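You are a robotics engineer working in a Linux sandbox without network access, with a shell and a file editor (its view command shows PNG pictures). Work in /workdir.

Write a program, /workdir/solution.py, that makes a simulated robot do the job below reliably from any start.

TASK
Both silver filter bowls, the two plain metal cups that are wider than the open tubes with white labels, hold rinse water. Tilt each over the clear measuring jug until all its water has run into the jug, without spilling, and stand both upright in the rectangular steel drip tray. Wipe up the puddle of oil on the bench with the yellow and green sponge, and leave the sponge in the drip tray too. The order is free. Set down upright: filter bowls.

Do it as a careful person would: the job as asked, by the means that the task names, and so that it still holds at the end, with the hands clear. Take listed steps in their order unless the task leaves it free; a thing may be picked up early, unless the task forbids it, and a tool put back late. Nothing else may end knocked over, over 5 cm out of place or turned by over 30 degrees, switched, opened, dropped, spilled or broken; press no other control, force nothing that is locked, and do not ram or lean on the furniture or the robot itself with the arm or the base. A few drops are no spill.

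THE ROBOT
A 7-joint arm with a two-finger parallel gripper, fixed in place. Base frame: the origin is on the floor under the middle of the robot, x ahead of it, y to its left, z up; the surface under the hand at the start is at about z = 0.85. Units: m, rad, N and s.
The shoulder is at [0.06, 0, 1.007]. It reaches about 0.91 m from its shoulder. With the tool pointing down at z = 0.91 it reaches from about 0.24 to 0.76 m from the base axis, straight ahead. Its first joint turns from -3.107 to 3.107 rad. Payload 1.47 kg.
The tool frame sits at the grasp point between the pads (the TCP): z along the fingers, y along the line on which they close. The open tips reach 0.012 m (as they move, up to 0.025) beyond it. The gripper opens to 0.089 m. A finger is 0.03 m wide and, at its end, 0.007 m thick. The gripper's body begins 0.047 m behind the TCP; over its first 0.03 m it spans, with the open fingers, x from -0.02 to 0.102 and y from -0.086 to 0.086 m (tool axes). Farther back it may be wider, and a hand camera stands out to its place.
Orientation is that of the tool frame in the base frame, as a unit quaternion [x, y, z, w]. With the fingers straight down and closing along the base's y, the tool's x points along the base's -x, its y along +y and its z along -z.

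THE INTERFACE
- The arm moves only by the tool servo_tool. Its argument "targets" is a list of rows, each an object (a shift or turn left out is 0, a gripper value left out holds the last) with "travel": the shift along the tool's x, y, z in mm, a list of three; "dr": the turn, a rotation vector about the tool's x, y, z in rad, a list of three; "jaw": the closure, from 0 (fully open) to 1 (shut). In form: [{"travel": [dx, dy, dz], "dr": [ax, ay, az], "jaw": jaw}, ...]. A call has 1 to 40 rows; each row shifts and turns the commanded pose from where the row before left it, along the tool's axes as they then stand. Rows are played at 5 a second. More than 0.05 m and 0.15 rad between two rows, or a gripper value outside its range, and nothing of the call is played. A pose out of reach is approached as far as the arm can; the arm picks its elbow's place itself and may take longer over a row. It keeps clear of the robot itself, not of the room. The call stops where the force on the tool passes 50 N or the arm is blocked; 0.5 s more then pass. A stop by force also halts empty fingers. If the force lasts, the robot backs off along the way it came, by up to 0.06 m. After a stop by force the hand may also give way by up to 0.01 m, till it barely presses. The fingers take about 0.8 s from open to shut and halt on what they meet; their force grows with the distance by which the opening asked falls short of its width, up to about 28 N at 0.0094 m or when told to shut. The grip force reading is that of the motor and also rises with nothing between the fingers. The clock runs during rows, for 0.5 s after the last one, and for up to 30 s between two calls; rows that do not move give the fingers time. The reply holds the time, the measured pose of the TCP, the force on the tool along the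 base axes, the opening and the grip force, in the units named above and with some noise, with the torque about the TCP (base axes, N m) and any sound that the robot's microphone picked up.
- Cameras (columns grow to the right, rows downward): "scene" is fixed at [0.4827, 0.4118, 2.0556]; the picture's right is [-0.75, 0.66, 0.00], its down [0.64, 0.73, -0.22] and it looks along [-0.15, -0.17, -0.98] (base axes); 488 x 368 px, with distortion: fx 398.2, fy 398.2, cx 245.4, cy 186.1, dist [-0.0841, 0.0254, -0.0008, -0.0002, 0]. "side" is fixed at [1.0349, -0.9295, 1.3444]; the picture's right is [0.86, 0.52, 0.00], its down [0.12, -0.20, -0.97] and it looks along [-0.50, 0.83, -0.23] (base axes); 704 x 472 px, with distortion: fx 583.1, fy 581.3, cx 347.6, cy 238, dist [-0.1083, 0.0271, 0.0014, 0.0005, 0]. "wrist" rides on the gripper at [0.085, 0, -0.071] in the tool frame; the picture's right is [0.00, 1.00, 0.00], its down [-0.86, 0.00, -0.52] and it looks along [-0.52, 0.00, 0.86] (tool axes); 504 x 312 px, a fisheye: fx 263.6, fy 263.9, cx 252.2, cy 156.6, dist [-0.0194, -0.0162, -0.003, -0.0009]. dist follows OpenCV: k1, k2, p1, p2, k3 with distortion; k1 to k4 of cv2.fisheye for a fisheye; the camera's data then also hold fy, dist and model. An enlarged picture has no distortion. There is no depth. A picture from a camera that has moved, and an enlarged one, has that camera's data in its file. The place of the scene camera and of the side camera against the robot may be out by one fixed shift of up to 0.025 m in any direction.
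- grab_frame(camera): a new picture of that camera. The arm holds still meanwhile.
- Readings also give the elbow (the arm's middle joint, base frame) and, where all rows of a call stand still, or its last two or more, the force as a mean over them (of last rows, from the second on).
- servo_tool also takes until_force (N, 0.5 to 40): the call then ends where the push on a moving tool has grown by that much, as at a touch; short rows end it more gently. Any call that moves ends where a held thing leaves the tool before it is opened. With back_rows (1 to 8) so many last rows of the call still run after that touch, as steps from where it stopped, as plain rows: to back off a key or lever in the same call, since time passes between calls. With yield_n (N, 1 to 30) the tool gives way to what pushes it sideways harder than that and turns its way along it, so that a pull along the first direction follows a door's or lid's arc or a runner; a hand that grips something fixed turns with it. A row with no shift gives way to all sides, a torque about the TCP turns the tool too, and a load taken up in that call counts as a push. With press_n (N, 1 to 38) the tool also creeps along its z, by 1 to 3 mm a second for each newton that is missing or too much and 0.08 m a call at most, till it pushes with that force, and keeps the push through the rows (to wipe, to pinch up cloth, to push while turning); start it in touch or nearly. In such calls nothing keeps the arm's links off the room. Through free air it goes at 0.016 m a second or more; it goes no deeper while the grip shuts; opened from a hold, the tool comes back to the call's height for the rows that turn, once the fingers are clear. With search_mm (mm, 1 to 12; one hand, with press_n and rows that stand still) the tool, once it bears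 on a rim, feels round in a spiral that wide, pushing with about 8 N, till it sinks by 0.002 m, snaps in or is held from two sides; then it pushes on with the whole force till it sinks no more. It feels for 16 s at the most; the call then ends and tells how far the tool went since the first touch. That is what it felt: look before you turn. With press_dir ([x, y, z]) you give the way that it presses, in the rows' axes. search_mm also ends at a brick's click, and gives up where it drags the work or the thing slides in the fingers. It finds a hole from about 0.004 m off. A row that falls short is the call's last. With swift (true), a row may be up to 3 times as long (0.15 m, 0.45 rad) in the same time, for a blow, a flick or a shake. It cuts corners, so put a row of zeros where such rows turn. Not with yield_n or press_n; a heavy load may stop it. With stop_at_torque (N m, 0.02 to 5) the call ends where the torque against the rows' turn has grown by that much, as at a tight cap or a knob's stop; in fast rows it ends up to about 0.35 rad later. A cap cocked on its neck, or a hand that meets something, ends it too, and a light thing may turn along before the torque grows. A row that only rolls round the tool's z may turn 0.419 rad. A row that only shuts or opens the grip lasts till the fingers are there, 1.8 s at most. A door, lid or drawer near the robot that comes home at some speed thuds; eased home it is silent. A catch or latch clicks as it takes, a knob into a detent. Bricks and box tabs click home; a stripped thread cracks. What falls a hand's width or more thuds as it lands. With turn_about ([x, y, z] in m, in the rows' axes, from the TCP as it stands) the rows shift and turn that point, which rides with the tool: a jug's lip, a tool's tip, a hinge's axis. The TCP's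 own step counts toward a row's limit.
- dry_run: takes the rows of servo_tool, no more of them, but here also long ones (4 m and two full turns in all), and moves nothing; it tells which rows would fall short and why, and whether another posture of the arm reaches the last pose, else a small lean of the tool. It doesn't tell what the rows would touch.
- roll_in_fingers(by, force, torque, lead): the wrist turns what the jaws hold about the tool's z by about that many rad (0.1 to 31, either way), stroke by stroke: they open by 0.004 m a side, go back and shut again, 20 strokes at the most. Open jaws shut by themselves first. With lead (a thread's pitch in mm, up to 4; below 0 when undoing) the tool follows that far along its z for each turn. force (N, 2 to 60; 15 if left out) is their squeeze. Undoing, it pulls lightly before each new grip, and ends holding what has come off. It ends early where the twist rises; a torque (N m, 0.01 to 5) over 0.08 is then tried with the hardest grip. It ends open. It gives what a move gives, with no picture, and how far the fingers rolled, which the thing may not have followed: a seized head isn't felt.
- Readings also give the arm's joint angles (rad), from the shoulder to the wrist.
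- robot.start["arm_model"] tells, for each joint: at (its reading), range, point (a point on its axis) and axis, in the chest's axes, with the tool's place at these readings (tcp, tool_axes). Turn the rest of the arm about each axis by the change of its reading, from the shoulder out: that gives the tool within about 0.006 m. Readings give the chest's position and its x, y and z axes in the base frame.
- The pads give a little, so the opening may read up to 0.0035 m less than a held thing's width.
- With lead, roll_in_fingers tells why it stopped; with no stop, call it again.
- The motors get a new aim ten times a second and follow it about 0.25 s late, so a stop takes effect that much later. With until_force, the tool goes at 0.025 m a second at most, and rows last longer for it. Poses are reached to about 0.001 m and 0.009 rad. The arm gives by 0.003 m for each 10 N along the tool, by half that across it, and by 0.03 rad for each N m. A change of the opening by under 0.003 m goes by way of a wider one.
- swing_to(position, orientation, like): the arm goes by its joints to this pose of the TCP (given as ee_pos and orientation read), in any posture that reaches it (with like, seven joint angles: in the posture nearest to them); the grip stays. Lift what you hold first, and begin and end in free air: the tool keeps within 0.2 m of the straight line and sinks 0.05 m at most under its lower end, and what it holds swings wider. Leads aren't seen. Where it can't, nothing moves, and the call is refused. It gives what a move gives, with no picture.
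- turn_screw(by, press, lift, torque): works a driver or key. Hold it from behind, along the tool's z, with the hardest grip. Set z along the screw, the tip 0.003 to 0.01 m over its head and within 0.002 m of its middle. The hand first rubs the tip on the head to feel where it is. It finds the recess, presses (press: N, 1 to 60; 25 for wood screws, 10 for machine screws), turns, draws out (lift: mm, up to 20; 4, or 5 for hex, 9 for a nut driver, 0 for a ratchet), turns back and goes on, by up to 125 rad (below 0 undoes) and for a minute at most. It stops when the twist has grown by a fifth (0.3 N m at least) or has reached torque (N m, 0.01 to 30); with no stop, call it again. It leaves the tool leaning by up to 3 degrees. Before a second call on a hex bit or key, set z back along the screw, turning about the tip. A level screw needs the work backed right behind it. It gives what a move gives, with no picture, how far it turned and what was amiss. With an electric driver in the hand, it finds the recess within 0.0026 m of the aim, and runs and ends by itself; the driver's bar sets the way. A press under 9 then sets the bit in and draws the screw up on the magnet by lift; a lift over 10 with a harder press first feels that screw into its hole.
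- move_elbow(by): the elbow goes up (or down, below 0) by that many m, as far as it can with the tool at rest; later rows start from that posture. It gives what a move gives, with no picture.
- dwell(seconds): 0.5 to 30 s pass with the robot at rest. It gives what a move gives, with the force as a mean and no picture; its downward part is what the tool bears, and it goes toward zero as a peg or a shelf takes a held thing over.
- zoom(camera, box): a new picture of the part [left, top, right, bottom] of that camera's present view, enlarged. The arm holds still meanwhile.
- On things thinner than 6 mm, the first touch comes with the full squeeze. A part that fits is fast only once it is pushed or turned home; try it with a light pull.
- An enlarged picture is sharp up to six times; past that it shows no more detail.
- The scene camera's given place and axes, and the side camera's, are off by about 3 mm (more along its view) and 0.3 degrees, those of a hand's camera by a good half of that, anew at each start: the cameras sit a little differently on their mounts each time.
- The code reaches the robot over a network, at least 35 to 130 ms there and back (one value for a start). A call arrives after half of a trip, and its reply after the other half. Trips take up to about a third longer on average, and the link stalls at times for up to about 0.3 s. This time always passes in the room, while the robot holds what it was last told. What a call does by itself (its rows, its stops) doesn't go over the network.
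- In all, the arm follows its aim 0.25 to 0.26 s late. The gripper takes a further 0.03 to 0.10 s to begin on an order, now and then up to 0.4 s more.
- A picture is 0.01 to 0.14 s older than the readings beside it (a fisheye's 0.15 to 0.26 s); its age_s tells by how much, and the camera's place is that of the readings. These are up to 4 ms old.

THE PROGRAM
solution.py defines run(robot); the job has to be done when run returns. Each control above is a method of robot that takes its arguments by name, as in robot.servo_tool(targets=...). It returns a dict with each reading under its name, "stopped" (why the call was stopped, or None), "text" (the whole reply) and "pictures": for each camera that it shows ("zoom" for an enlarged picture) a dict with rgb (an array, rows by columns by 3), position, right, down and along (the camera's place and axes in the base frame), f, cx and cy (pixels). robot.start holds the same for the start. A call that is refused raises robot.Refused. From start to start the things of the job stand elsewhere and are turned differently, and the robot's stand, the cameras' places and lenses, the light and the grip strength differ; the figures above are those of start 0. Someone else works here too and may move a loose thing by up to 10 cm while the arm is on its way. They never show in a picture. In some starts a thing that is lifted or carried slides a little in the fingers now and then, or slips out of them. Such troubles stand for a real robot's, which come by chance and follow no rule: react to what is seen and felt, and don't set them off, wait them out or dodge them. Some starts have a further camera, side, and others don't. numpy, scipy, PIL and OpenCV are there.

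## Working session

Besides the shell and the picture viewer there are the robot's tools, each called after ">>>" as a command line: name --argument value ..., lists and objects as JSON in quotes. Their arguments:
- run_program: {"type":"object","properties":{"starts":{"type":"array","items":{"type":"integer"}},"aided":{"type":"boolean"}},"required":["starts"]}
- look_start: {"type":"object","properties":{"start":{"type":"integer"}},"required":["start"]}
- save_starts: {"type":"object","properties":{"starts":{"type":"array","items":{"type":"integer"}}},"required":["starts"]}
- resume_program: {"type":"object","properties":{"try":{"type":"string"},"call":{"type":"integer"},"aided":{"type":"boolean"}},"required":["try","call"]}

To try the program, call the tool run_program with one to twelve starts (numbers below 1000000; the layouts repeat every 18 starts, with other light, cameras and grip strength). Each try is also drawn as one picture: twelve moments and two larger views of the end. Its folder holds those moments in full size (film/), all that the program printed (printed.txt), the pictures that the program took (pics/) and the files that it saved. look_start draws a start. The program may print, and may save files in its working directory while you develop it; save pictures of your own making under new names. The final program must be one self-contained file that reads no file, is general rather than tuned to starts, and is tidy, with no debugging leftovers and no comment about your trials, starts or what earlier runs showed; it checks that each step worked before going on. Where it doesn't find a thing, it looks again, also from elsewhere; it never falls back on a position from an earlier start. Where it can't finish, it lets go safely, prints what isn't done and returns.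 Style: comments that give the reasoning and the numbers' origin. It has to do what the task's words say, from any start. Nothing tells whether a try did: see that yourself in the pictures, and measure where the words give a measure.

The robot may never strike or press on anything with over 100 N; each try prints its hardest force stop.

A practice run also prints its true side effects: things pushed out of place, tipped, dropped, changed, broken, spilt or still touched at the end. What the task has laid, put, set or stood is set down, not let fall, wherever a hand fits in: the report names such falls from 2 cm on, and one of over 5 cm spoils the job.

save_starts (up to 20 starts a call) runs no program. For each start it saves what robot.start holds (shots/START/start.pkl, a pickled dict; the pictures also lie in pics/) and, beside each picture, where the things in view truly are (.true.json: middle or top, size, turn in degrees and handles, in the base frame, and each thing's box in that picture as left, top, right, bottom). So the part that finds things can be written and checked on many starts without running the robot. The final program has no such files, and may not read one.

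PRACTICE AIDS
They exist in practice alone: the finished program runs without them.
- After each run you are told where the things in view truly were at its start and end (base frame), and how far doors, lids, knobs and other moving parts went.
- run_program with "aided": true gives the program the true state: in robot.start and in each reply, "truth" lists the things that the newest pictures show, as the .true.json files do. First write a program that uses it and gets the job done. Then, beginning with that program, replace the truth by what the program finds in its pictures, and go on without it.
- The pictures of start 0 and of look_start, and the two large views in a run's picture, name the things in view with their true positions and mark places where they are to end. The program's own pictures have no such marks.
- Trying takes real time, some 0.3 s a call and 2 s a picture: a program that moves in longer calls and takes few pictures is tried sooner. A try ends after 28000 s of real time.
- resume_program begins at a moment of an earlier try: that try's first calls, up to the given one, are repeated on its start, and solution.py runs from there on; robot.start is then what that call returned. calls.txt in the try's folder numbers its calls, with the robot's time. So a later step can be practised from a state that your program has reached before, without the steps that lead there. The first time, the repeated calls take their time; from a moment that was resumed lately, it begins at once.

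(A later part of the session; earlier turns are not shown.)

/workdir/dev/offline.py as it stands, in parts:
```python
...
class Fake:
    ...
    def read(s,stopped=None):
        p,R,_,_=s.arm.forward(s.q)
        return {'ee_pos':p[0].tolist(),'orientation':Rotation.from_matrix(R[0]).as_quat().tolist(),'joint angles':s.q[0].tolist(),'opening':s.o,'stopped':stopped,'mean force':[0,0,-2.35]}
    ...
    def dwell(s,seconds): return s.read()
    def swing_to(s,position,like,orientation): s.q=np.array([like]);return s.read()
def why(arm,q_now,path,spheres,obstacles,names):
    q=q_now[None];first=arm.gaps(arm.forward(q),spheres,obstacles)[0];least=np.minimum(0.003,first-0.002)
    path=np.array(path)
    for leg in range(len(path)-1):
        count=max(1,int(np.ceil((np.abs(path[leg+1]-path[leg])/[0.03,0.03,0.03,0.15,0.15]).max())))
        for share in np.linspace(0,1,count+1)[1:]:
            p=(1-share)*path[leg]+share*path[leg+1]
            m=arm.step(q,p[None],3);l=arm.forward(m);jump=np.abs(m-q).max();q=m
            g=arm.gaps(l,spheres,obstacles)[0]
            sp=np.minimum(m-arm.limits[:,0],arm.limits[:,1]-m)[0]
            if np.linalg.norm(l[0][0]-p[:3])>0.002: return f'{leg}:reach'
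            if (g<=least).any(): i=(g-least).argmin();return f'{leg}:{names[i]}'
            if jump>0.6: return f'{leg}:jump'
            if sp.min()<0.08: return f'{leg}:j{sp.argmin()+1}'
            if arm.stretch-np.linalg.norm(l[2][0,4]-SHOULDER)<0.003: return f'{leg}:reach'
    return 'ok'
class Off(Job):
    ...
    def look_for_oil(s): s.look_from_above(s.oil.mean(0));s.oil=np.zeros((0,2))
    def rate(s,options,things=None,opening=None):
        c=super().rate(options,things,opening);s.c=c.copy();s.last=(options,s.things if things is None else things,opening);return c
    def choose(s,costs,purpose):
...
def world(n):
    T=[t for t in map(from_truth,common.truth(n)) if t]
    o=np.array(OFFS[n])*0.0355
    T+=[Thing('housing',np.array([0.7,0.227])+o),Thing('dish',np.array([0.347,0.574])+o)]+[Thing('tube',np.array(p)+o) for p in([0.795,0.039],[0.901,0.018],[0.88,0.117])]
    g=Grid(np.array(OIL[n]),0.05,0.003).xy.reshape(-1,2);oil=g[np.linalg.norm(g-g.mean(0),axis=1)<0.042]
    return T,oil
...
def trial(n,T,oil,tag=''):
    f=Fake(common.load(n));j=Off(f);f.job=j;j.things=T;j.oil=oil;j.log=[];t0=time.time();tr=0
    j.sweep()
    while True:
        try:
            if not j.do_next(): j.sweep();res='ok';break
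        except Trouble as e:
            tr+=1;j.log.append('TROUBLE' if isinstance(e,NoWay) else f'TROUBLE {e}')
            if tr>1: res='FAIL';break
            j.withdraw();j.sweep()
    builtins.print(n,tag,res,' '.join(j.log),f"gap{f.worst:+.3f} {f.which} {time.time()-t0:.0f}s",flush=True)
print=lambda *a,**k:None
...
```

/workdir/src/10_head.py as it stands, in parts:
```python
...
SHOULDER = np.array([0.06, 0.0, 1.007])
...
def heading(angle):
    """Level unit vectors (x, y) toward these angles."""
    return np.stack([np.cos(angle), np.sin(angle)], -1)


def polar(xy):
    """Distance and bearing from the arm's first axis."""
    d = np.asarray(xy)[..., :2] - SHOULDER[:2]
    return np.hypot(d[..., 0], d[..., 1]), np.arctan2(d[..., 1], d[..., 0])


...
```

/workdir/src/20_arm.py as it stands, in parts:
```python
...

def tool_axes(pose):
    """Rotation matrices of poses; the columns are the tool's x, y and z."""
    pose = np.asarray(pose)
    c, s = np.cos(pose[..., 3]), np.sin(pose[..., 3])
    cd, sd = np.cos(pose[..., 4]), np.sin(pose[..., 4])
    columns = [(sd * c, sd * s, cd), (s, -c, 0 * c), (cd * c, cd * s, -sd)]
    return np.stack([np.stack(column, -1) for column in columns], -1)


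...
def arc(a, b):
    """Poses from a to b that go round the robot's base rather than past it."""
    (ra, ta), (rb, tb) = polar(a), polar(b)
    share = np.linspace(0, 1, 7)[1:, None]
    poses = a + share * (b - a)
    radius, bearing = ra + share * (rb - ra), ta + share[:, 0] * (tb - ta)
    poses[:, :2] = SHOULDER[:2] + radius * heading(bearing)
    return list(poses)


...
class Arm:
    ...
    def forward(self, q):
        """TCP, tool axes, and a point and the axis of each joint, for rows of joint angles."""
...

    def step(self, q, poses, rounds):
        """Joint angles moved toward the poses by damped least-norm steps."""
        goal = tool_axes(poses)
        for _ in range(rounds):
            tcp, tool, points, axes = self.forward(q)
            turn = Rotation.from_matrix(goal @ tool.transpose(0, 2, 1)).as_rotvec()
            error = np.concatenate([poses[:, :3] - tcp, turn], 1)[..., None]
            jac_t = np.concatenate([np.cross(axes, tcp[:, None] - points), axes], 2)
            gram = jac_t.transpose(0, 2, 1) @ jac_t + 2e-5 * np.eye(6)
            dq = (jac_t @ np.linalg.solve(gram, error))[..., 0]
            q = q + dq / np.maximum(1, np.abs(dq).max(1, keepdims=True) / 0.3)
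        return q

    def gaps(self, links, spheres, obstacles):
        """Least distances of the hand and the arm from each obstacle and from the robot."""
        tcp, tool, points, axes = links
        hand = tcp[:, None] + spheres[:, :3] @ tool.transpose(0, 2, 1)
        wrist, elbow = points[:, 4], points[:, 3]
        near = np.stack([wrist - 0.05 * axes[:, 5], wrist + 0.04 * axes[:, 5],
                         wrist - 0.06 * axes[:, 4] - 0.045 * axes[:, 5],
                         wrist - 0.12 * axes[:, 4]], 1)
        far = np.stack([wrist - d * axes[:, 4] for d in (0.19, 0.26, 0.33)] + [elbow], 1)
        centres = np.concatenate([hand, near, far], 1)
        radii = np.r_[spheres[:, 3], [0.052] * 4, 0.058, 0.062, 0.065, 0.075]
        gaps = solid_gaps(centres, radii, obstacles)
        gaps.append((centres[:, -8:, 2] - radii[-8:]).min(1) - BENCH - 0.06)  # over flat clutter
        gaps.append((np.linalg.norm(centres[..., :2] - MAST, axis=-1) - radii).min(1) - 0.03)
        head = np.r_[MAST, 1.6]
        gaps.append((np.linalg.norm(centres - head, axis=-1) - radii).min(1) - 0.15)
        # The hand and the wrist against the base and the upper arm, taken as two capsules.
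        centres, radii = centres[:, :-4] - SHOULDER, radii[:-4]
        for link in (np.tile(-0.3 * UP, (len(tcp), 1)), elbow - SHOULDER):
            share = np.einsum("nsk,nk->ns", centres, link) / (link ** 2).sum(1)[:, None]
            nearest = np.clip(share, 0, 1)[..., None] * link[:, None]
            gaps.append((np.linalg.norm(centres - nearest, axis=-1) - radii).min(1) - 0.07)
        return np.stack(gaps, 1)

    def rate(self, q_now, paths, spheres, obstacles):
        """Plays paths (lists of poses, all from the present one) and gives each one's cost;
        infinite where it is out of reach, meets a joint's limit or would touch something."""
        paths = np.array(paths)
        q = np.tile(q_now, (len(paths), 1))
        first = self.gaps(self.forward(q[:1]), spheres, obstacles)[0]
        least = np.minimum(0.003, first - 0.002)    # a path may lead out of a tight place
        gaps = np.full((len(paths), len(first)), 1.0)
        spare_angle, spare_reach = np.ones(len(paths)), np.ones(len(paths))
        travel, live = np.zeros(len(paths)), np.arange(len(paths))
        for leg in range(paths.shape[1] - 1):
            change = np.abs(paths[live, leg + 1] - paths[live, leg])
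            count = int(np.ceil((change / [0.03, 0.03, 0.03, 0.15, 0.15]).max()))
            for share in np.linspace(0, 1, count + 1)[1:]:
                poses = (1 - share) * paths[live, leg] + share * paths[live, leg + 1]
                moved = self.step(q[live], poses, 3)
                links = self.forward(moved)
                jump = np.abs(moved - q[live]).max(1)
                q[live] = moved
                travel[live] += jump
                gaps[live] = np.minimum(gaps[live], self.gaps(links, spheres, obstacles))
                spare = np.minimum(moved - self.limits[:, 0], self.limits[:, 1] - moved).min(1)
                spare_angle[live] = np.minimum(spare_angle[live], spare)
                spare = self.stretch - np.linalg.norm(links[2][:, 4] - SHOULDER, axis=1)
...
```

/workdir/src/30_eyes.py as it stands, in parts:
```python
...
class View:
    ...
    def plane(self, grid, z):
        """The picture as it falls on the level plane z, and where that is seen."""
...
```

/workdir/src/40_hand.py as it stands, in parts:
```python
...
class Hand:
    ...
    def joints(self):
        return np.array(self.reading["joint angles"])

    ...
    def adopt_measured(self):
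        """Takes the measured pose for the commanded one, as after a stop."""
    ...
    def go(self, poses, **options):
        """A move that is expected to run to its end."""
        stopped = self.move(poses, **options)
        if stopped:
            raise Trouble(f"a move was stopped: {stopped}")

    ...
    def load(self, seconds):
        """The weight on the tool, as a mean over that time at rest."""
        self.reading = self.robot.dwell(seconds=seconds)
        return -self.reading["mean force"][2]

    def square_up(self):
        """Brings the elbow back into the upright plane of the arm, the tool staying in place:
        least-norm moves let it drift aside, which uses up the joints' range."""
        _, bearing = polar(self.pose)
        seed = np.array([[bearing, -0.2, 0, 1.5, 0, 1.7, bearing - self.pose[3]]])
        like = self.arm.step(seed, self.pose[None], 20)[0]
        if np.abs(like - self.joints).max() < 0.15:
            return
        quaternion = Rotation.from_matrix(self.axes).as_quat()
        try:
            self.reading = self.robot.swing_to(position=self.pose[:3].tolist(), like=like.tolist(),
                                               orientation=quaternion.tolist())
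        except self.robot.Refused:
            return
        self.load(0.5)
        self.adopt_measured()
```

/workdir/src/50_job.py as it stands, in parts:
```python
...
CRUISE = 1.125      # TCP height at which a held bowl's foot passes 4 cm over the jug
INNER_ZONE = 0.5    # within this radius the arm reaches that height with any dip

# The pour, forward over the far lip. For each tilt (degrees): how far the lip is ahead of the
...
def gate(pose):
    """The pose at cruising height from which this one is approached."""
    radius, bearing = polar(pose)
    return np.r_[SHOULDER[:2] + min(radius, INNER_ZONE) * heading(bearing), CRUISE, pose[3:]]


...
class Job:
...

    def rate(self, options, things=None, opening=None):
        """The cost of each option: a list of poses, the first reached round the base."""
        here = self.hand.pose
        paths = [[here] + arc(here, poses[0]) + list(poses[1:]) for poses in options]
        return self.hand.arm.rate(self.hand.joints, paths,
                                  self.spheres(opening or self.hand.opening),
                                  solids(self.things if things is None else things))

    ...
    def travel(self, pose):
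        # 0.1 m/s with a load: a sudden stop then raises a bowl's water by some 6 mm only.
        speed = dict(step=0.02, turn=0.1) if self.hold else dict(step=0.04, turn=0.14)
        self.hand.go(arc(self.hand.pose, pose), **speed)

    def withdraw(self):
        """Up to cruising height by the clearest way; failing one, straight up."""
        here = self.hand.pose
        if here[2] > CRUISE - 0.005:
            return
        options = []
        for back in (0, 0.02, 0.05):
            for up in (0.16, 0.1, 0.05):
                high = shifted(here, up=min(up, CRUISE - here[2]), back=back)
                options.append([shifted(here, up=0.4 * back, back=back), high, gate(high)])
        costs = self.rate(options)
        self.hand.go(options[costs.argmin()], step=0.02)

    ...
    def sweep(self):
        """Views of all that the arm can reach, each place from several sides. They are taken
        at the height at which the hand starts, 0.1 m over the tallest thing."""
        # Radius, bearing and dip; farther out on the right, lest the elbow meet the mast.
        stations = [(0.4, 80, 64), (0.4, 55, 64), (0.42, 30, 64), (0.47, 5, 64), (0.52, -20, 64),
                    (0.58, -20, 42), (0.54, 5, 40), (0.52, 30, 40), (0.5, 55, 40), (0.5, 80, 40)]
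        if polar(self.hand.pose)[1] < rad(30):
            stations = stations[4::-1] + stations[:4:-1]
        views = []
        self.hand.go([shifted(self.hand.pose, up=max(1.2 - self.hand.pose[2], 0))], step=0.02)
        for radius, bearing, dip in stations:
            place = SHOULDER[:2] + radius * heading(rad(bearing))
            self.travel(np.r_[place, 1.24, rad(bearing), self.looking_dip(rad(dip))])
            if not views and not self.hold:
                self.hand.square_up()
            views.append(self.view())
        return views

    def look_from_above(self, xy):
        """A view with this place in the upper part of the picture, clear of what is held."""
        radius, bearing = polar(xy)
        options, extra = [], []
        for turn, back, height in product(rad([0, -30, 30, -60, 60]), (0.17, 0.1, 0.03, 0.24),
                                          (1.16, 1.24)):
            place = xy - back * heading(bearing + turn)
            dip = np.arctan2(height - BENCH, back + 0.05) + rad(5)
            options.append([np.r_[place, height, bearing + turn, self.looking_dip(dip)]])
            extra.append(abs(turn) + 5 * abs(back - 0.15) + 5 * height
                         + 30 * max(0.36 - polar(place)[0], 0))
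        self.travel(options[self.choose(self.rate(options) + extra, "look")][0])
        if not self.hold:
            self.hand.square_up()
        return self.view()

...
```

>>> run_program --starts '[0]' --aided true

```text
start 0: the program ran to its end; ended at 33 s after 13 calls; force stops 0; side effects: sponge was laid on the spill, not wiped over it; picture: runs/013_start0/film.png
truly, at the start (base frame, m): filter bowl middle [0.285, 0.412, 0.91], turned 42.0 degrees; measuring jug middle [0.354, 0.184, 0.922], turned 48.0 degrees; drip tray top [0.578, -0.066, 0.854], turned 45.0 degrees; filter bowl middle [0.073, 0.368, 0.91], turned -14.0 degrees; sponge middle [0.52, 0.481, 0.866]
truly, at the end (base frame, m): filter bowl middle [0.285, 0.412, 0.91], turned 42.0 degrees; measuring jug middle [0.354, 0.184, 0.922], turned 48.0 degrees; drip tray top [0.578, -0.066, 0.854], turned 45.0 degrees; filter bowl middle [0.073, 0.368, 0.91], turned -14.0 degrees; sponge middle [0.52, 0.481, 0.866]; drip tray middle [0.578, -0.066, 0.875], turned 45.0 degrees
far [ 1.    0.23  0.12  1.46  0.67  2.29 -2.31] [0.1162, 0.1032, 1.2787] [0.0804, 0.3696, 1.1504] 3.1
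hub [ 0.12 -0.83  0.36  2.22  0.48  1.13 -0.39] [-0.1236, -0.0037, 1.2414] [0.3361, 0.2606, 1.1998] 8.5
elbow [ 0.56 -0.75  0.12  2.25  0.15  1.04 -0.12] [-0.0819, -0.0821, 1.2573] [0.3363, 0.2605, 1.199] 9.8
clock: 9.8
ee_pos: [0.3363, 0.2605, 1.199]
orientation: [0.886, 0.354, 0.279, -0.11]
force: [0.4, -0.7, -0.6]
wrist_torque: [0.02, 0.0, -0.01]
opening: 0.0885
grip_force: 0.1
joint angles: [0.559, -0. [0.886, 0.354, 0.279, -0.11]
square [ 0.74 -0.74  0.02  2.25  0.02  1.03 -0.01] [-0.0595, -0.1054, 1.258] [0.3354, 0.2612, 1.2003] 11.8
far [-1.48 -0.44  1.71  1.46 -0.18  2.13  2.16] [0.1017, 0.1342, 1.2679] [0.3999, 0.1006, 1.149] 17.1
hub [ 0.3  -0.75 -0.09  2.25 -0.11  1.03  0.09] [-0.0931, -0.0504, 1.2571] [0.4361, 0.0541, 1.1997] 21.3
elbow [ 0.29 -0.75 -0.09  2.25 -0.11  1.03  0.09] [-0.0931, -0.0504, 1.2571] [0.4361, 0.0542, 1.1995] 22.2
clock: 22.2
ee_pos: [0.4361, 0.0542, 1.1995]
orientation: [0.952, 0.067, 0.298, -0.023]
force: [-0.7, 0.3, 0.5]
wrist_torque: [0.02, 0.01, 0.02]
opening: 0.0885
grip_force: 0.1
joint angles: [0.293, - [0.952, 0.067, 0.298, -0.023]
square [ 0.14 -0.74  0.    2.24  0.01  1.03 -0.  ] [-0.0975, -0.0195, 1.2575] [0.4361, 0.0544, 1.2003] 24.2
far [ 1.41 -0.56 -1.62  1.71  0.5   1.16 -1.5 ] [0.0871, -0.1661, 1.2549] [0.6003, -0.0997, 1.1503] 27.9
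hub [-0.09 -0.75 -0.    2.26 -0.01  1.02  0.  ] [-0.0992, 0.0129, 1.2573] [0.4387, -0.0359, 1.1992] 31.7
elbow [-0.09 -0.75 -0.    2.26 -0.01  1.02  0.  ] [-0.0992, 0.0129, 1.2573] [0.4387, -0.0359, 1.1992] 32.5
clock: 32.5
ee_pos: [0.4387, -0.0359, 1.1992]
orientation: [0.952, -0.044, 0.303, 0.015]
force: [0.1, 0.0, -0.8]
wrist_torque: [-0.02, 0.0, -0.02]
opening: 0.0885
grip_force: 0.1
joint angles: [-0.087 [0.952, -0.044, 0.303, 0.015]
square [-0.09 -0.75 -0.    2.26 -0.01  1.02  0.  ] [-0.0992, 0.0129, 1.2573] [0.4387, -0.0359, 1.1992] 32.5
```

```bash
cd /workdir && python - <<'EOF'
s=open('src/20_arm.py').read()
s=s.replace('''    def step(self, q, poses, rounds):
        """Joint angles moved toward the poses by damped least-norm steps."""
        goal = tool_axes(poses)
''','''    def step(self, q, poses, rounds, square=False):
        """Joint angles moved toward the poses by damped least-norm steps. In a square posture
        the third joint stays at 0, and so the elbow in the upright plane of the arm."""
        goal = tool_axes(poses)
''')
s=s.replace('''            gram = jac_t''','''            jac_t[:, 2] *= not square
            gram = jac_t''')
s=s.replace('''    def gaps(self, links''','''    def squared(self, q, pose):
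        """The square posture for the pose that the arm has with these joint angles."""
        seed = np.r_[polar(self.forward(q[None])[2][0, 4])[1], q[1], 0, q[3:]]
        return self.step(seed[None], pose[None], 20, square=True)[0]

    def gaps(self, links''')
s=s.replace('''    def rate(self, q_now, paths, spheres, obstacles):
        """Plays paths (lists of poses, all from the present one) and gives each one's cost;
        infinite where it is out of reach, meets a joint's limit or would touch something."""
        paths = np.array(paths)
''','''    def rate(self, q_now, paths, square_legs, spheres, obstacles):
        """Plays paths (lists of poses, all from the present one) and gives each one's cost;
        infinite where it is out of reach, meets a joint's limit or would touch something.
        On so many first legs the posture is kept square."""
        paths = np.array(paths)
        q_now = self.squared(q_now, paths[0, 0]) if square_legs else q_now
''')
s=s.replace("moved = self.step(q[live], poses, 3)","moved = self.step(q[live], poses, 3, square=leg < square_legs)")
s=s.replace("share = np.linspace(0, 1, 7)[1:, None]","share = np.linspace(0, 1, ARC_LEGS + 1)[1:, None]")
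s=s.replace('''def tool_axes(pose):''','''ARC_LEGS = 6


def tool_axes(pose):''')
open('src/20_arm.py','w').write(s)

s=open('src/40_hand.py').read()
a=s.index("    def square_up")
s=s[:a]+'''    def square_up(self, beyond):
        """Least-norm moves let the elbow drift aside, which uses up the joints' range. Once the
        third joint is beyond that angle, this brings it back, the tool staying in place: with
        0.35 rad a swing, it strays by about a degree."""
        if abs(self.joints[2]) < beyond:
            return
        square = self.arm.squared(self.joints, self.pose)
        count = int(np.ceil(np.abs(square - self.joints).max() / 0.35))
        between = np.linspace(self.joints, square, count + 1)[1:]
        quaternion = Rotation.from_matrix(self.axes).as_quat()
        for like in self.arm.step(between, np.tile(self.pose, (count, 1)), 8):
            try:
                self.reading = self.robot.swing_to(position=self.pose[:3].tolist(),
                                                   orientation=quaternion.tolist(),
                                                   like=like.tolist())
            except self.robot.Refused:
                break
        self.load(0.5)
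        self.adopt_measured()

    def travel(self, pose, **speed):
        """Goes round the base to this pose, and arrives in a square posture."""
        poses = arc(self.pose, pose)
        self.square_up(0.2)
        while poses:
            # As far in one call as the elbow will stay near its plane.
            q, count = self.joints[None], 0
            while count < len(poses) and (not count or abs(q[0, 2]) < 0.35):
                q, count = self.arm.step(q, poses[count][None], 6), count + 1
            self.go(poses[:count], **speed)
            poses = poses[count:]
            self.square_up(0.2)


'''
open('src/40_hand.py','w').write(s)

s=open('src/50_job.py').read()
s=s.replace('''    def rate(self, options, things=None, opening=None):
        """The cost of each option: a list of poses, the first reached round the base."""
        here = self.hand.pose
        paths = [[here] + arc(here, poses[0]) + list(poses[1:]) for poses in options]
        return self.hand.arm.rate(self.hand.joints, paths,
''','''    def rate(self, options, things=None, opening=None, travel=True):
        """The cost of each option: a list of poses, the first reached round the base."""
        here = self.hand.pose
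        paths = [[here] + (arc(here, poses[0]) + poses[1:] if travel else poses)
                 for poses in options]
        return self.hand.arm.rate(self.hand.joints, paths, ARC_LEGS if travel else 0,
''')
s=s.replace("self.hand.go(arc(self.hand.pose, pose), **speed)","self.hand.travel(pose, **speed)")
s=s.replace('''        costs = self.rate(options)
        self.hand.go(options[costs.argmin()], step=0.02)''','''        self.hand.go(options[self.rate(options, travel=False).argmin()], step=0.02)''')
s=s.replace('''            if not views and not self.hold:
                self.hand.square_up()
''','').replace('''        if not self.hold:
            self.hand.square_up()
''','')
s=s.replace('''INNER_ZONE = 0.5    # within this radius the arm reaches that height with any dip
''','''WRIST = 0.247       # how far the wrist's axes lie behind the TCP, from arm_model
''')
s=s.replace('''    """The pose at cruising height from which this one is approached."""
    radius, bearing = polar(pose)
    return np.r_[SHOULDER[:2] + min(radius, INNER_ZONE) * heading(bearing), CRUISE, pose[3:]]
''','''    """The pose at cruising height from which this one is approached. With any dip, the arm
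    reaches that height where the wrist is within 0.5 m of the first axis."""
    radius, bearing = polar(pose)
    wrist_radius, _ = polar(pose[:3] - WRIST * tool_axes(pose)[:, 2])
    radius -= max(radius - 0.56, wrist_radius - 0.5, 0)
    return np.r_[SHOULDER[:2] + radius * heading(bearing), CRUISE, pose[3:]]
''')
open('src/50_job.py','w').write(s)

s=open('dev/offline.py').read()
s=s.replace("def rate(s,options,things=None,opening=None):\n        c=super().rate(options,things,opening)","def rate(s,options,things=None,opening=None,travel=True):\n        c=super().rate(options,things,opening,travel)")
s=s.replace("    q=q_now[None];first","    q=arm.squared(q_now,path[0])[None];first").replace("m=arm.step(q,p[None],3);","m=arm.step(q,p[None],3,leg<6);")
s=s.replace("def swing_to(s,position,like,orientation): s.q=np.array([like]);return s.read()","def swing_to(s,position,like,orientation):\n        s.swings+=1;s.big=max(s.big,np.abs(s.q-like).max());s.q=np.array([like]);return s.read()\n    swings=0;big=0")
s=s.replace('{f.which} {time','{f.which} sw{f.swings}/{f.big:.2f} {time')
open('dev/offline.py','w').write(s)
EOF
cat > dev/offrun.sh <<'EOF'
#!/bin/bash
cd /workdir/dev; export OMP_NUM_THREADS=1
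(python offline.py $(seq $1 2 $2) > o1.txt 2>&1 & python offline.py $(seq $(($1+1)) 2 $2) > o2.txt 2>&1; wait)
echo ok: $(cat o1.txt o2.txt | grep -c " ok ") of $(cat o1.txt o2.txt | wc -l)
cat o1.txt o2.txt | grep -E "FAIL|TROUB|Error|gap-0.0[2-9]|/[12]\(" | sed -E 's/\(a[-0-9]+,d[0-9]+\)//g' | cut -c1-230 | head -20
EOF
chmod +x dev/offrun.sh; dev/offrun.sh 0 17; cat dev/o1.txt dev/o2.txt | sed -E 's/\(a[-0-9]+,d[0-9]+\)//g' | cut -c1-200
```

```text
ok: 13 of 40
0  ok takes:0.2/99 wipew:2.8/6 layd:0.1/615 takeb:0.3/29 pourp:2.4/7 standb:3.6/198 takeb:0.3/17 pourp:2.4/7 standb:1.9/160 gap-0.057 (-4, 'standb:1.9/160') sw71/0.37 6s
4  ok takes:0.2/129 wipew:0.5/115 layd:0.1/255 takeb:0.3/26 pourp:2.4/8 standb:2.3/122 takeb:0.3/37 pourp:2.4/8 standb:2.7/58 gap-0.039 (-4, 'takeb:0.3/26') sw67/0.35 7s
6  ok takes:1.1/112 wipew:0.5/103 layd:0.2/202 takeb:0.3/26 pourp:2.4/7 standb:2.8/120 takeb:0.3/41 pourp:2.4/7 standb:3.1/50 gap-0.042 (-4, 'takeb:0.3/41') sw68/0.35 6s
8  ok takes:0.2/97 wipew:0.5/107 layd:0.1/448 takeb:0.9/8 pourp:2.4/12 standb:2.3/134 takeb:0.3/30 pourp:2.4/12 standb:2.7/51 gap-0.062 (-4, 'takeb:0.3/30') sw53/0.35 6s
14  ok takes:0.3/75 wipew:0.4/61 layd:0.1/462 takeb:0.3/25 pourp:2.4/8 standb:2.3/130 takeb:0.3/32 pourp:2.4/8 standb:2.7/40 gap-0.056 (-4, 'takeb:0.3/32') sw66/0.35 6s
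1  ok takes:1.6/104 wipew:0.4/112 layd:0.1/295 takeb:0.4/19 pourp:2.4/8 standb:2.3/122 takeb:0.3/34 pourp:2.4/8 standb:2.7/53 gap-0.086 (-4, 'takeb:0.4/19') sw70/0.34 7s
3  ok takeb:0.3/28 pourp:2.4/10 standb:1.9/505 takeb:0.3/39 pourp:2.4/10 standb:2.0/163 takes:1.3/162 wipew:0.4/117 layd:1.7/86 gap-0.037 (-4, 'takeb:0.3/39') sw63/0.35 6s
5  ok takes:0.2/108 wipew:0.3/64 layd:0.1/297 takeb:0.4/18 pourp:2.3/10 standb:2.3/145 takeb:0.3/17 pourp:2.3/10 standb:2.7/69 gap-0.087 (-4, 'takeb:0.4/18') sw65/0.35 6s
7  ok takes:0.2/114 wipew:0.4/101 layd:0.3/185 takeb:0.5/19 pourp:2.4/8 standb:2.3/125 takeb:0.3/33 pourp:2.4/8 standb:2.7/71 gap-0.060 (-4, 'takeb:0.3/33') sw58/0.34 7s
0  ok takes:0.2/99 wipew:2.8/6 layd:0.1/615 takeb:0.3/29 pourp:2.4/7 standb:3.6/198 takeb:0.3/17 pourp:2.4/7 standb:1.9/160 gap-0.057 (-4, 'standb:1.9/160') sw71/0.37 6s
2  ok takeb:1.8/6 pourp:2.4/12 standb:1.9/566 takes:2.0/141 wipew:0.3/104 layd:2.9/102 takeb:0.3/32 pourp:2.4/12 standb:2.0/48 gap+0.009 (-12, 'layd:2.9/102') sw76/0.36 6s
4  ok takes:0.2/129 wipew:0.5/115 layd:0.1/255 takeb:0.3/26 pourp:2.4/8 standb:2.3/122 takeb:0.3/37 pourp:2.4/8 standb:2.7/58 gap-0.039 (-4, 'takeb:0.3/26') sw67/0.35 7s
6  ok takes:1.1/112 wipew:0.5/103 layd:0.2/202 takeb:0.3/26 pourp:2.4/7 standb:2.8/120 takeb:0.3/41 pourp:2.4/7 standb:3.1/50 gap-0.042 (-4, 'takeb:0.3/41') sw68/0.35 6s
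8  ok takes:0.2/97 wipew:0.5/107 layd:0.1/448 takeb:0.9/8 pourp:2.4/12 standb:2.3/134 takeb:0.3/30 pourp:2.4/12 standb:2.7/51 gap-0.062 (-4, 'takeb:0.3/30') sw53/0.35 6s
10  ok takeb:0.3/33 pourp:2.4/8 standb:1.9/436 takes:0.7/93 wipew:0.4/83 layd:0.8/174 takeb:0.3/22 pourp:2.4/8 standb:3.7/10 gap-0.008 (-4, 'takeb:0.3/22') sw62/0.32 6s
12  ok takes:3.3/48 wipew:0.4/80 layd:0.1/389 takeb:0.4/17 pourp:2.4/8 standb:2.3/136 takeb:0.3/36 pourp:2.4/8 standb:2.7/51 gap+0.005 (-9, 'takes:3.3/48') sw73/0.35 6s
14  ok takes:0.3/75 wipew:0.4/61 layd:0.1/462 takeb:0.3/25 pourp:2.4/8 standb:2.3/130 takeb:0.3/32 pourp:2.4/8 standb:2.7/40 gap-0.056 (-4, 'takeb:0.3/32') sw66/0.35 6s
16  ok takeb:0.3/31 pourp:2.4/10 standb:1.9/492 takes:0.2/162 wipew:0.5/115 layd:0.5/260 takeb:0.3/27 pourp:2.4/10 standb:3.6/16 gap-0.017 (-4, 'takeb:0.3/27') sw70/0.33 6s
1  ok takes:1.6/104 wipew:0.4/112 layd:0.1/295 takeb:0.4/19 pourp:2.4/8 standb:2.3/122 takeb:0.3/34 pourp:2.4/8 standb:2.7/53 gap-0.086 (-4, 'takeb:0.4/19') sw70/0.34 7s
3  ok takeb:0.3/28 pourp:2.4/10 standb:1.9/505 takeb:0.3/39 pourp:2.4/10 standb:2.0/163 takes:1.3/162 wipew:0.4/117 layd:1.7/86 gap-0.037 (-4, 'takeb:0.3/39') sw63/0.35 6s
5  ok takes:0.2/108 wipew:0.3/64 layd:0.1/297 takeb:0.4/18 pourp:2.3/10 standb:2.3/145 takeb:0.3/17 pourp:2.3/10 standb:2.7/69 gap-0.087 (-4, 'takeb:0.4/18') sw65/0.35 6s
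7  ok takes:0.2/114 wipew:0.4/101 layd:0.3/185 takeb:0.5/19 pourp:2.4/8 standb:2.3/125 takeb:0.3/33 pourp:2.4/8 standb:2.7/71 gap-0.060 (-4, 'takeb:0.3/33') sw58/0.34 7s
Traceback (most recent call last):
  File "/workdir/dev/offline.py", line 90, in trial
    if not j.do_next(): j.sweep();res='ok';break
           ~~~~~~~~~^^
  File "<string>", line 997, in do_next
  File "<string>", line 810, in stand_bowl
  File "<string>", line 969, in look_at
  File "<string>", line 965, in look_from_above
  File "/workdir/dev/offline.py", line 50, in choose
    i=super().choose(costs,purpose)
  File "<string>", line 704, in choose
NoWay: there is no clear way to look

During handling of the above exception, another exception occurred:

Traceback (most recent call last):
  File "/workdir/dev/offline.py", line 102, in <module>
    trial(n%18,T,oil,tag)
    ~~~~~^^^^^^^^^^^^^^^^
  File "/workdir/dev/offline.py", line 94, in trial
    j.withdraw();j.sweep()
                 ~~~~~~~^^
  File "<string>", line 950, in sweep
  File "<string>", line 710, in travel
  File "<string>", line 550, in travel
  File "<string>", line 510, in go
Trouble: a move was stopped: the arm fell short by 0.553 m and 1.28 rad
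```

```bash
cd /workdir/dev && cat > dbg.py <<'EOF'
import sys
from offline import *
import offline as O
n=int(sys.argv[1]);lo,hi=int(sys.argv[2]),int(sys.argv[3])
def wrapf(name):
    f=getattr(Fake,name)
    def g(s,**k):
        w=s.worst;s.worst=1;r=f(s,**k);m=s.worst;s.worst=min(w,m)
        p=s.job.hand.pose
        if lo<=len(s.job.log)<=hi: builtins.print(len(s.job.log),name[:5],s.q[0].round(2),'r%.2f b%d z%.2f a%d d%d'%(polar(p)[0],np.degrees(polar(p)[1]),p[2],np.degrees(p[3]-polar(p)[1]),np.degrees(p[4])),round(m,3) if m<0.01 else '')
        return r
    setattr(Fake,name,g)
wrapf('servo_tool');wrapf('swing_to')
try: trial(n,*world(n))
except Trouble: pass
EOF
python dbg.py 1 4 4 | head -30; python dbg.py 9 2 3 | head -24
```

```text
4 servo [ 0.63 -0.68 -0.    2.12  0.    1.54 -0.  ] r0.30 b35 z1.16 a0 d80 
4 servo [ 0.92 -1.08 -0.46  2.53  0.1   1.06 -0.78] r0.31 b32 z1.14 a42 d46 
4 swing [ 0.67 -0.99 -0.33  2.52  0.34  1.11 -0.99] r0.31 b32 z1.14 a42 d46 
4 swing [ 0.38 -0.93 -0.17  2.5   0.55  1.21 -1.18] r0.31 b32 z1.14 a42 d46 
4 swing [ 0.08 -0.9  -0.    2.48  0.73  1.34 -1.34] r0.31 b32 z1.14 a42 d46 
4 servo [ 0.26 -0.66 -0.31  2.45  0.86  1.49 -1.8 ] r0.32 b31 z1.12 a64 d29 
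4 swing [ 0.04 -0.63 -0.16  2.44  0.93  1.59 -1.86] r0.32 b31 z1.12 a64 d29 
4 swing [-0.18 -0.62 -0.    2.43  0.99  1.69 -1.92] r0.32 b31 z1.12 a64 d29 
4 servo [-0.19 -0.56  0.03  2.6   1.    1.55 -2.11] r0.32 b31 z1.04 a64 d29 
4 servo [-0.17 -0.37  0.06  2.73  1.07  1.36 -2.37] r0.32 b31 z0.94 a64 d29 
4 servo [-0.14 -0.39  0.1   2.75  1.13  1.32 -2.35] r0.33 b34 z0.94 a61 d29 
4 servo [-0.14 -0.39  0.1   2.75  1.13  1.32 -2.35] r0.33 b34 z0.94 a61 d29 
4 servo [-0.15 -0.64  0.03  2.44  1.03  1.65 -1.89] r0.33 b34 z1.12 a61 d29 
4 servo [-0.67 -1.01  0.42  2.42  0.84  1.19 -0.83] r0.37 b10 z1.15 a10 d50 -0.086
4 swing [-0.41 -0.93  0.3   2.45  0.65  1.04 -0.69] r0.37 b10 z1.15 a10 d50 
4 swing [-0.14 -0.89  0.15  2.47  0.44  0.94 -0.52] r0.37 b10 z1.15 a10 d50 
4 swing [ 0.1  -0.88  0.    2.48  0.21  0.88 -0.34] r0.37 b10 z1.15 a10 d50 
4 servo [-0.06 -0.81  0.1   2.39  0.14  0.95 -0.11] r0.37 b5 z1.16 a0 d55 
1  ok takes:1.6/104(a-30,d70) wipew:0.4/112(a-40,d70) layd:0.1/295(a5,d70) takeb:0.4/19(a61,d30) pourp:2.4/8(a-63,d140) standb:2.3/122(a0,d30) takeb:0.3/34(a61,d30) pourp:2.4/8(a-63,d140) standb:2.7/53(a46,d30) gap-0.086 (-3, 'standb:2.7/53(a46,d30)') sw70/0.34 7s
2 servo [ 0.06 -1.28  0.41  2.73 -0.    0.83  0.51] r0.31 b20 z1.14 a-29 d38 
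2 swing [ 0.27 -1.21  0.28  2.73 -0.29  0.86  0.74] r0.31 b20 z1.14 a-29 d38 
2 swing [ 0.53 -1.15  0.14  2.7  -0.57  0.96  0.96] r0.31 b20 z1.14 a-29 d38 
2 swing [ 0.81 -1.12  0.    2.67 -0.8   1.11  1.15] r0.31 b20 z1.14 a-29 d38 
2 servo [ 0.75 -1.12  0.28  2.73 -0.78  1.21  1.41] r0.28 b25 z1.12 a-43 d29 
2 swing [ 1.01 -1.07  0.14  2.7  -0.93  1.38  1.55] r0.28 b25 z1.12 a-43 d29 
2 swing [ 1.29 -1.04  0.    2.68 -1.05  1.58  1.66] r0.28 b25 z1.12 a-43 d29 
2 servo [ 1.34 -0.96 -0.25  2.41 -0.73  1.63  1.45] r0.28 b25 z1.12 a-43 d59 
2 servo [ 1.38 -0.86 -0.62  2.29 -0.72  1.52  1.26] r0.35 b15 z1.08 a-34 d74 
2 servo [ 2.19 -0.75 -1.69  1.49 -0.05  2.12  1.  ] r0.37 b13 z1.08 a-32 d140 
2 servo [ 1.23 -0.95 -0.2   2.42 -0.68  1.57  1.4 ] r0.28 b25 z1.12 a-43 d59 
2 servo [ 1.18 -1.05  0.06  2.69 -1.    1.5   1.61] r0.28 b25 z1.12 a-43 d29 
2 servo [ 1.15 -0.94 -0.51  2.44 -1.18  1.24  1.23] r0.41 b6 z1.14 a-21 d42 
2 swing [ 0.85 -0.84 -0.37  2.46 -1.01  1.03  1.13] r0.41 b6 z1.14 a-21 d42 
2 swing [ 0.54 -0.78 -0.19  2.49 -0.81  0.85  1.  ] r0.41 b6 z1.14 a-21 d42 
2 swing [ 0.26 -0.77  0.    2.51 -0.59  0.73  0.84] r0.41 b6 z1.14 a-21 d42 
2 servo [ 0.41 -0.32 -0.54  2.02 -0.28  0.8   0.2 ] r0.53 b-12 z1.16 a0 d55 
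2 swing [ 0.1  -0.29 -0.27  2.02 -0.13  0.78  0.09] r0.53 b-12 z1.16 a0 d55 
2 swing [-0.22 -0.27  0.    2.02  0.    0.78  0.  ] r0.53 b-12 z1.16 a0 d55 
3 servo [-0.29 -0.25 -0.02  2.4  -0.04 -0.05  0.03] r0.56 b-17 z1.12 a0 d29 
3 servo [-0.28  0.44 -0.02  1.64  0.05  0.01 -0.04] r0.76 b-17 z1.09 a0 d29 
3 servo [-0.32  0.65  0.02  1.74  0.05 -0.3  -0.06] r0.76 b-17 z0.95 a0 d29 
3 servo [-0.32  0.67  0.03  1.74  0.05 -0.32 -0.06] r0.76 b-17 z0.93 a0 d29 
3 servo [-0.32  0.67  0.03  1.74  0.05 -0.32 -0.06] r0.76 b-17 z0.94 a0 d29 
```

```bash
cd /workdir && python - <<'EOF'
s=open('src/20_arm.py').read()
s=s.replace('''        """Joint angles moved toward the poses by damped least-norm steps. In a square posture
        the third joint stays at 0, and so the elbow in the upright plane of the arm."""''','''        """Joint angles moved toward the poses by damped least-norm steps. With square, the
        arm's spare freedom draws the third joint to 0, and so the elbow to its highest."""''')
s=s.replace('''            jac_t[:, 2] *= not square
''','')
s=s.replace('''            q = q + dq /''','''            if square:
                spare = np.eye(7)[2] - (jac_t @ np.linalg.solve(gram, jac_t[:, 2, :, None]))[..., 0]
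                dq -= spare * q[:, 2:3] / (spare[:, 2:3] + 0.02)
            q = q + dq /''')
a=s.index("    def squared");b=s.index("    def gaps(self")
s=s[:a]+s[b:]
s=s.replace("q_now = self.squared(q_now, paths[0, 0]) if square_legs else q_now\n        q = np.tile(q_now, (len(paths), 1))","q = np.tile(self.step(q_now[None], paths[0, :1], 8, square_legs > 0), (len(paths), 1))")
open('src/20_arm.py','w').write(s)
s=open('src/40_hand.py').read()
a=s.index("    def square_up")
s=s[:a]+'''    def square_up(self):
        """Least-norm moves let the elbow drift aside, which uses up the joints' range. This
        brings it back, the tool staying in place: in swings of 0.3 rad it strays by a degree."""
        if abs(self.joints[2]) < 0.3:
            return
        pose, quaternion = self.pose[None], Rotation.from_matrix(self.axes).as_quat().tolist()
        for _ in range(6):
            like = self.arm.step(self.arm.step(self.joints[None], pose, 1, True), pose, 3)[0]
            try:
                self.reading = self.robot.swing_to(position=self.pose[:3].tolist(),
                                                   orientation=quaternion, like=like.tolist())
            except self.robot.Refused:
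                break
            if abs(self.joints[2]) < 0.12:
                break
        self.adopt_measured()

    def travel(self, pose, **speed):
        """Goes round the base to this pose, and keeps the posture square."""
        poses = arc(self.pose, pose)
        while poses:
            self.square_up()
            # As far in one call as the elbow will stay near its place.
            q, count = self.joints[None], 0
            while count < len(poses) and (not count or abs(q[0, 2]) < 0.3):
                q, count = self.arm.step(q, poses[count][None], 6), count + 1
            self.go(poses[:count], **speed)
            poses = poses[count:]
        self.square_up()


'''
open('src/40_hand.py','w').write(s)
s=open('src/50_job.py').read()
s=s.replace("30 * max(0.36 - polar(place)[0], 0))","20 * max(0.42 - polar(place)[0], 0))").replace("(0.17, 0.1, 0.03, 0.24),","(0.17, 0.1, 0.03, -0.04),")
open('src/50_job.py','w').write(s)
s=open('dev/offline.py').read()
s=s.replace("arm.squared(q_now,path[0])[None]","arm.step(q_now[None],np.array(path[:1]),8,True)")
s=s.replace("            j.withdraw();j.sweep()","            try: j.withdraw();j.sweep()\n            except Trouble: res='FAIL';break")
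open('dev/offline.py','w').write(s)
EOF
dev/offrun.sh 0 17 | head -1; cat dev/o1.txt dev/o2.txt | sed -E 's/\(a[-0-9]+,d[0-9]+\)//g' | cut -c1-200
```

```text
ok: 4 of 29
0  ok takes:0.2/99 wipew:2.8/6 layd:0.1/615 takeb:0.3/28 pourp:2.4/7 standb:3.6/198 takeb:0.3/17 pourp:2.4/7 standb:1.9/160 gap-0.030 (-4, 'standb:1.9/160') sw53/0.32 6s
Traceback (most recent call last):
  File "/workdir/dev/offline.py", line 103, in <module>
    trial(n%18,T,oil,tag)
    ~~~~~^^^^^^^^^^^^^^^^
  File "/workdir/dev/offline.py", line 87, in trial
    j.sweep()
    ~~~~~~~^^
  File "<string>", line 943, in sweep
  File "<string>", line 703, in travel
  File "<string>", line 543, in travel
  File "<string>", line 506, in go
Trouble: a move was stopped: the arm fell short by 0.153 m and 0.37 rad
1  ok takes:1.6/104 wipew:0.4/112 layd:0.1/295 takeb:0.4/19 pourp:2.4/9 standb:2.3/122 takeb:0.3/34 pourp:2.4/9 standb:2.7/53 gap-0.023 (-4, 'takeb:0.4/19') sw40/0.31 7s
3  FAIL takeb:0.3/28 pourp:2.4/10 standb:1.9/505 takeb:0.3/39 pourp:2.4/10 NO-look TROUBLE gap-0.094 (-4, 'TROUBLE') sw244/0.32 3s
5  ok takes:0.2/108 wipew:0.3/64 layd:0.1/297 takeb:0.4/18 pourp:2.4/11 standb:2.3/145 takeb:0.3/22 pourp:2.4/11 standb:2.7/69 gap-0.028 (-4, 'takeb:0.4/18') sw46/0.32 6s
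7  ok takes:0.2/114 wipew:0.4/101 layd:0.3/185 takeb:0.5/19 pourp:2.4/9 standb:2.3/125 takeb:0.3/33 pourp:2.4/9 standb:2.7/71 gap-0.019 (-4, 'takeb:0.3/33') sw38/0.32 6s
Traceback (most recent call last):
  File "/workdir/dev/offline.py", line 103, in <module>
    trial(n%18,T,oil,tag)
    ~~~~~^^^^^^^^^^^^^^^^
  File "/workdir/dev/offline.py", line 87, in trial
    j.sweep()
    ~~~~~~~^^
  File "<string>", line 943, in sweep
  File "<string>", line 703, in travel
  File "<string>", line 543, in travel
  File "<string>", line 506, in go
Trouble: a move was stopped: the arm fell short by 0.082 m and 0.19 rad
```

```bash
cd /workdir/dev; python dbg.py 2 0 0 | head -12; python dbg.py 3 4 6 | head -40 | cut -c1-110
```

```text
0 servo [ 1.74 -0.63 -0.87  1.41 -0.55  2.1  -2.47] r0.36 b7 z1.25 a172 d90 
0 swing [ 2.02 -0.82 -0.81  1.37 -0.75  2.25 -2.27] r0.36 b7 z1.25 a172 d90 
0 swing [ 2.31 -1.02 -0.65  1.33 -0.98  2.48 -2.07] r0.36 b7 z1.25 a172 d90 
0 swing [ 2.61 -1.16 -0.42  1.28 -1.22  2.73 -1.9 ] r0.36 b7 z1.25 a172 d90 
0 swing [ 2.9  -1.23 -0.15  1.24 -1.49  3.   -1.79] r0.36 b7 z1.25 a172 d90 
0 swing [ 3.03 -1.24 -0.02  1.24 -1.67  3.12 -1.79] r0.36 b7 z1.25 a172 d90 
0 servo [ 2.66 -1.49 -0.08  1.55 -2.81  2.73  0.21] r0.52 b-20 z1.24 a0 d64 
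0 servo [ 3.05 -1.5  -0.06  1.7  -2.68  2.86  0.32] r0.47 b5 z1.24 a0 d64 
0 servo [ 3.05 -1.48 -0.05  1.79 -2.31  2.93  0.61] r0.42 b29 z1.24 a0 d64 
4 servo [ 0.88 -0.08  0.21  1.57  0.02  1.71 -0.01] r0.42 b63 z1.16 a0 d93 
4 servo [ 1.18 -0.5  -0.47  2.22  0.66  1.31 -1.61] r0.39 b59 z1.13 a65 d40 
4 swing [ 0.87 -0.44 -0.25  2.21  0.77  1.4  -1.7 ] r0.39 b59 z1.13 a65 d40 
4 swing [ 0.57 -0.42 -0.01  2.2   0.86  1.49 -1.77] r0.39 b59 z1.13 a65 d40 
4 servo [ 0.6  -0.25 -0.13  2.12  0.93  1.71 -2.01] r0.38 b59 z1.12 a79 d29 
4 servo [ 0.61 -0.19 -0.12  2.28  0.93  1.58 -2.19] r0.38 b59 z1.04 a79 d29 
4 servo [ 0.62 -0.03 -0.11  2.39  0.97  1.42 -2.41] r0.38 b59 z0.94 a79 d29 
4 servo [ 0.64 -0.05 -0.09  2.41  1.    1.38 -2.39] r0.38 b62 z0.94 a76 d29 
4 servo [ 0.64 -0.05 -0.09  2.41  1.    1.38 -2.39] r0.38 b62 z0.94 a76 d29 
4 servo [ 0.63 -0.28 -0.11  2.15  0.95  1.67 -1.99] r0.38 b62 z1.12 a76 d29 
4 servo [-0.38 -0.64  0.35  2.26  0.36  0.9  -0.27] r0.43 b5 z1.16 a0 d55 0.0
4 swing [-0.08 -0.6   0.13  2.27  0.14  0.86 -0.1 ] r0.43 b5 z1.16 a0 d55 
4 swing [ 0.09 -0.59  0.01  2.27  0.01  0.85 -0.01] r0.43 b5 z1.16 a0 d55 
5 servo [-0.03 -1.02  0.31  2.63 -0.05  0.73  0.43] r0.36 b12 z1.14 a-21 d42 
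5 swing [ 0.2  -0.97  0.15  2.62 -0.34  0.77  0.65] r0.36 b12 z1.14 a-21 d42 
5 swing [ 0.4  -0.95  0.02  2.6  -0.55  0.84  0.81] r0.36 b12 z1.14 a-21 d42 
5 servo [ 0.35 -1.24  0.44  2.76 -0.53  1.03  1.19] r0.28 b19 z1.12 a-43 d29 
5 swing [ 0.66 -1.12  0.27  2.73 -0.78  1.22  1.42] r0.28 b19 z1.12 a-43 d29 
5 swing [ 0.97 -1.06  0.11  2.7  -0.95  1.42  1.57] r0.28 b19 z1.12 a-43 d29 
5 servo [ 1.02 -0.93 -0.15  2.43 -0.63  1.52  1.34] r0.28 b19 z1.12 a-43 d59 
5 servo [ 1.05 -0.76 -0.5   2.31 -0.59  1.41  1.13] r0.35 b10 z1.08 a-34 d74 
5 servo [ 2.17 -0.55 -1.93  1.49  0.08  2.12  0.81] r0.37 b8 z1.08 a-32 d140 
5 servo [ 2.39  1.44 -2.56  2.43  0.62  1.51  0.07] r0.28 b19 z1.12 a-43 d59 -0.053
5 servo [ 2.53  1.95 -2.41  2.73  0.76  1.2   0.13] r0.28 b19 z1.12 a-43 d29 -0.051
3  FAIL takeb:0.3/28(a-106,d30) pourp:2.4/10(a-32,d140) standb:1.9/505(a46,d30) takeb:0.3/39(a76,d30) pourp:2.
```

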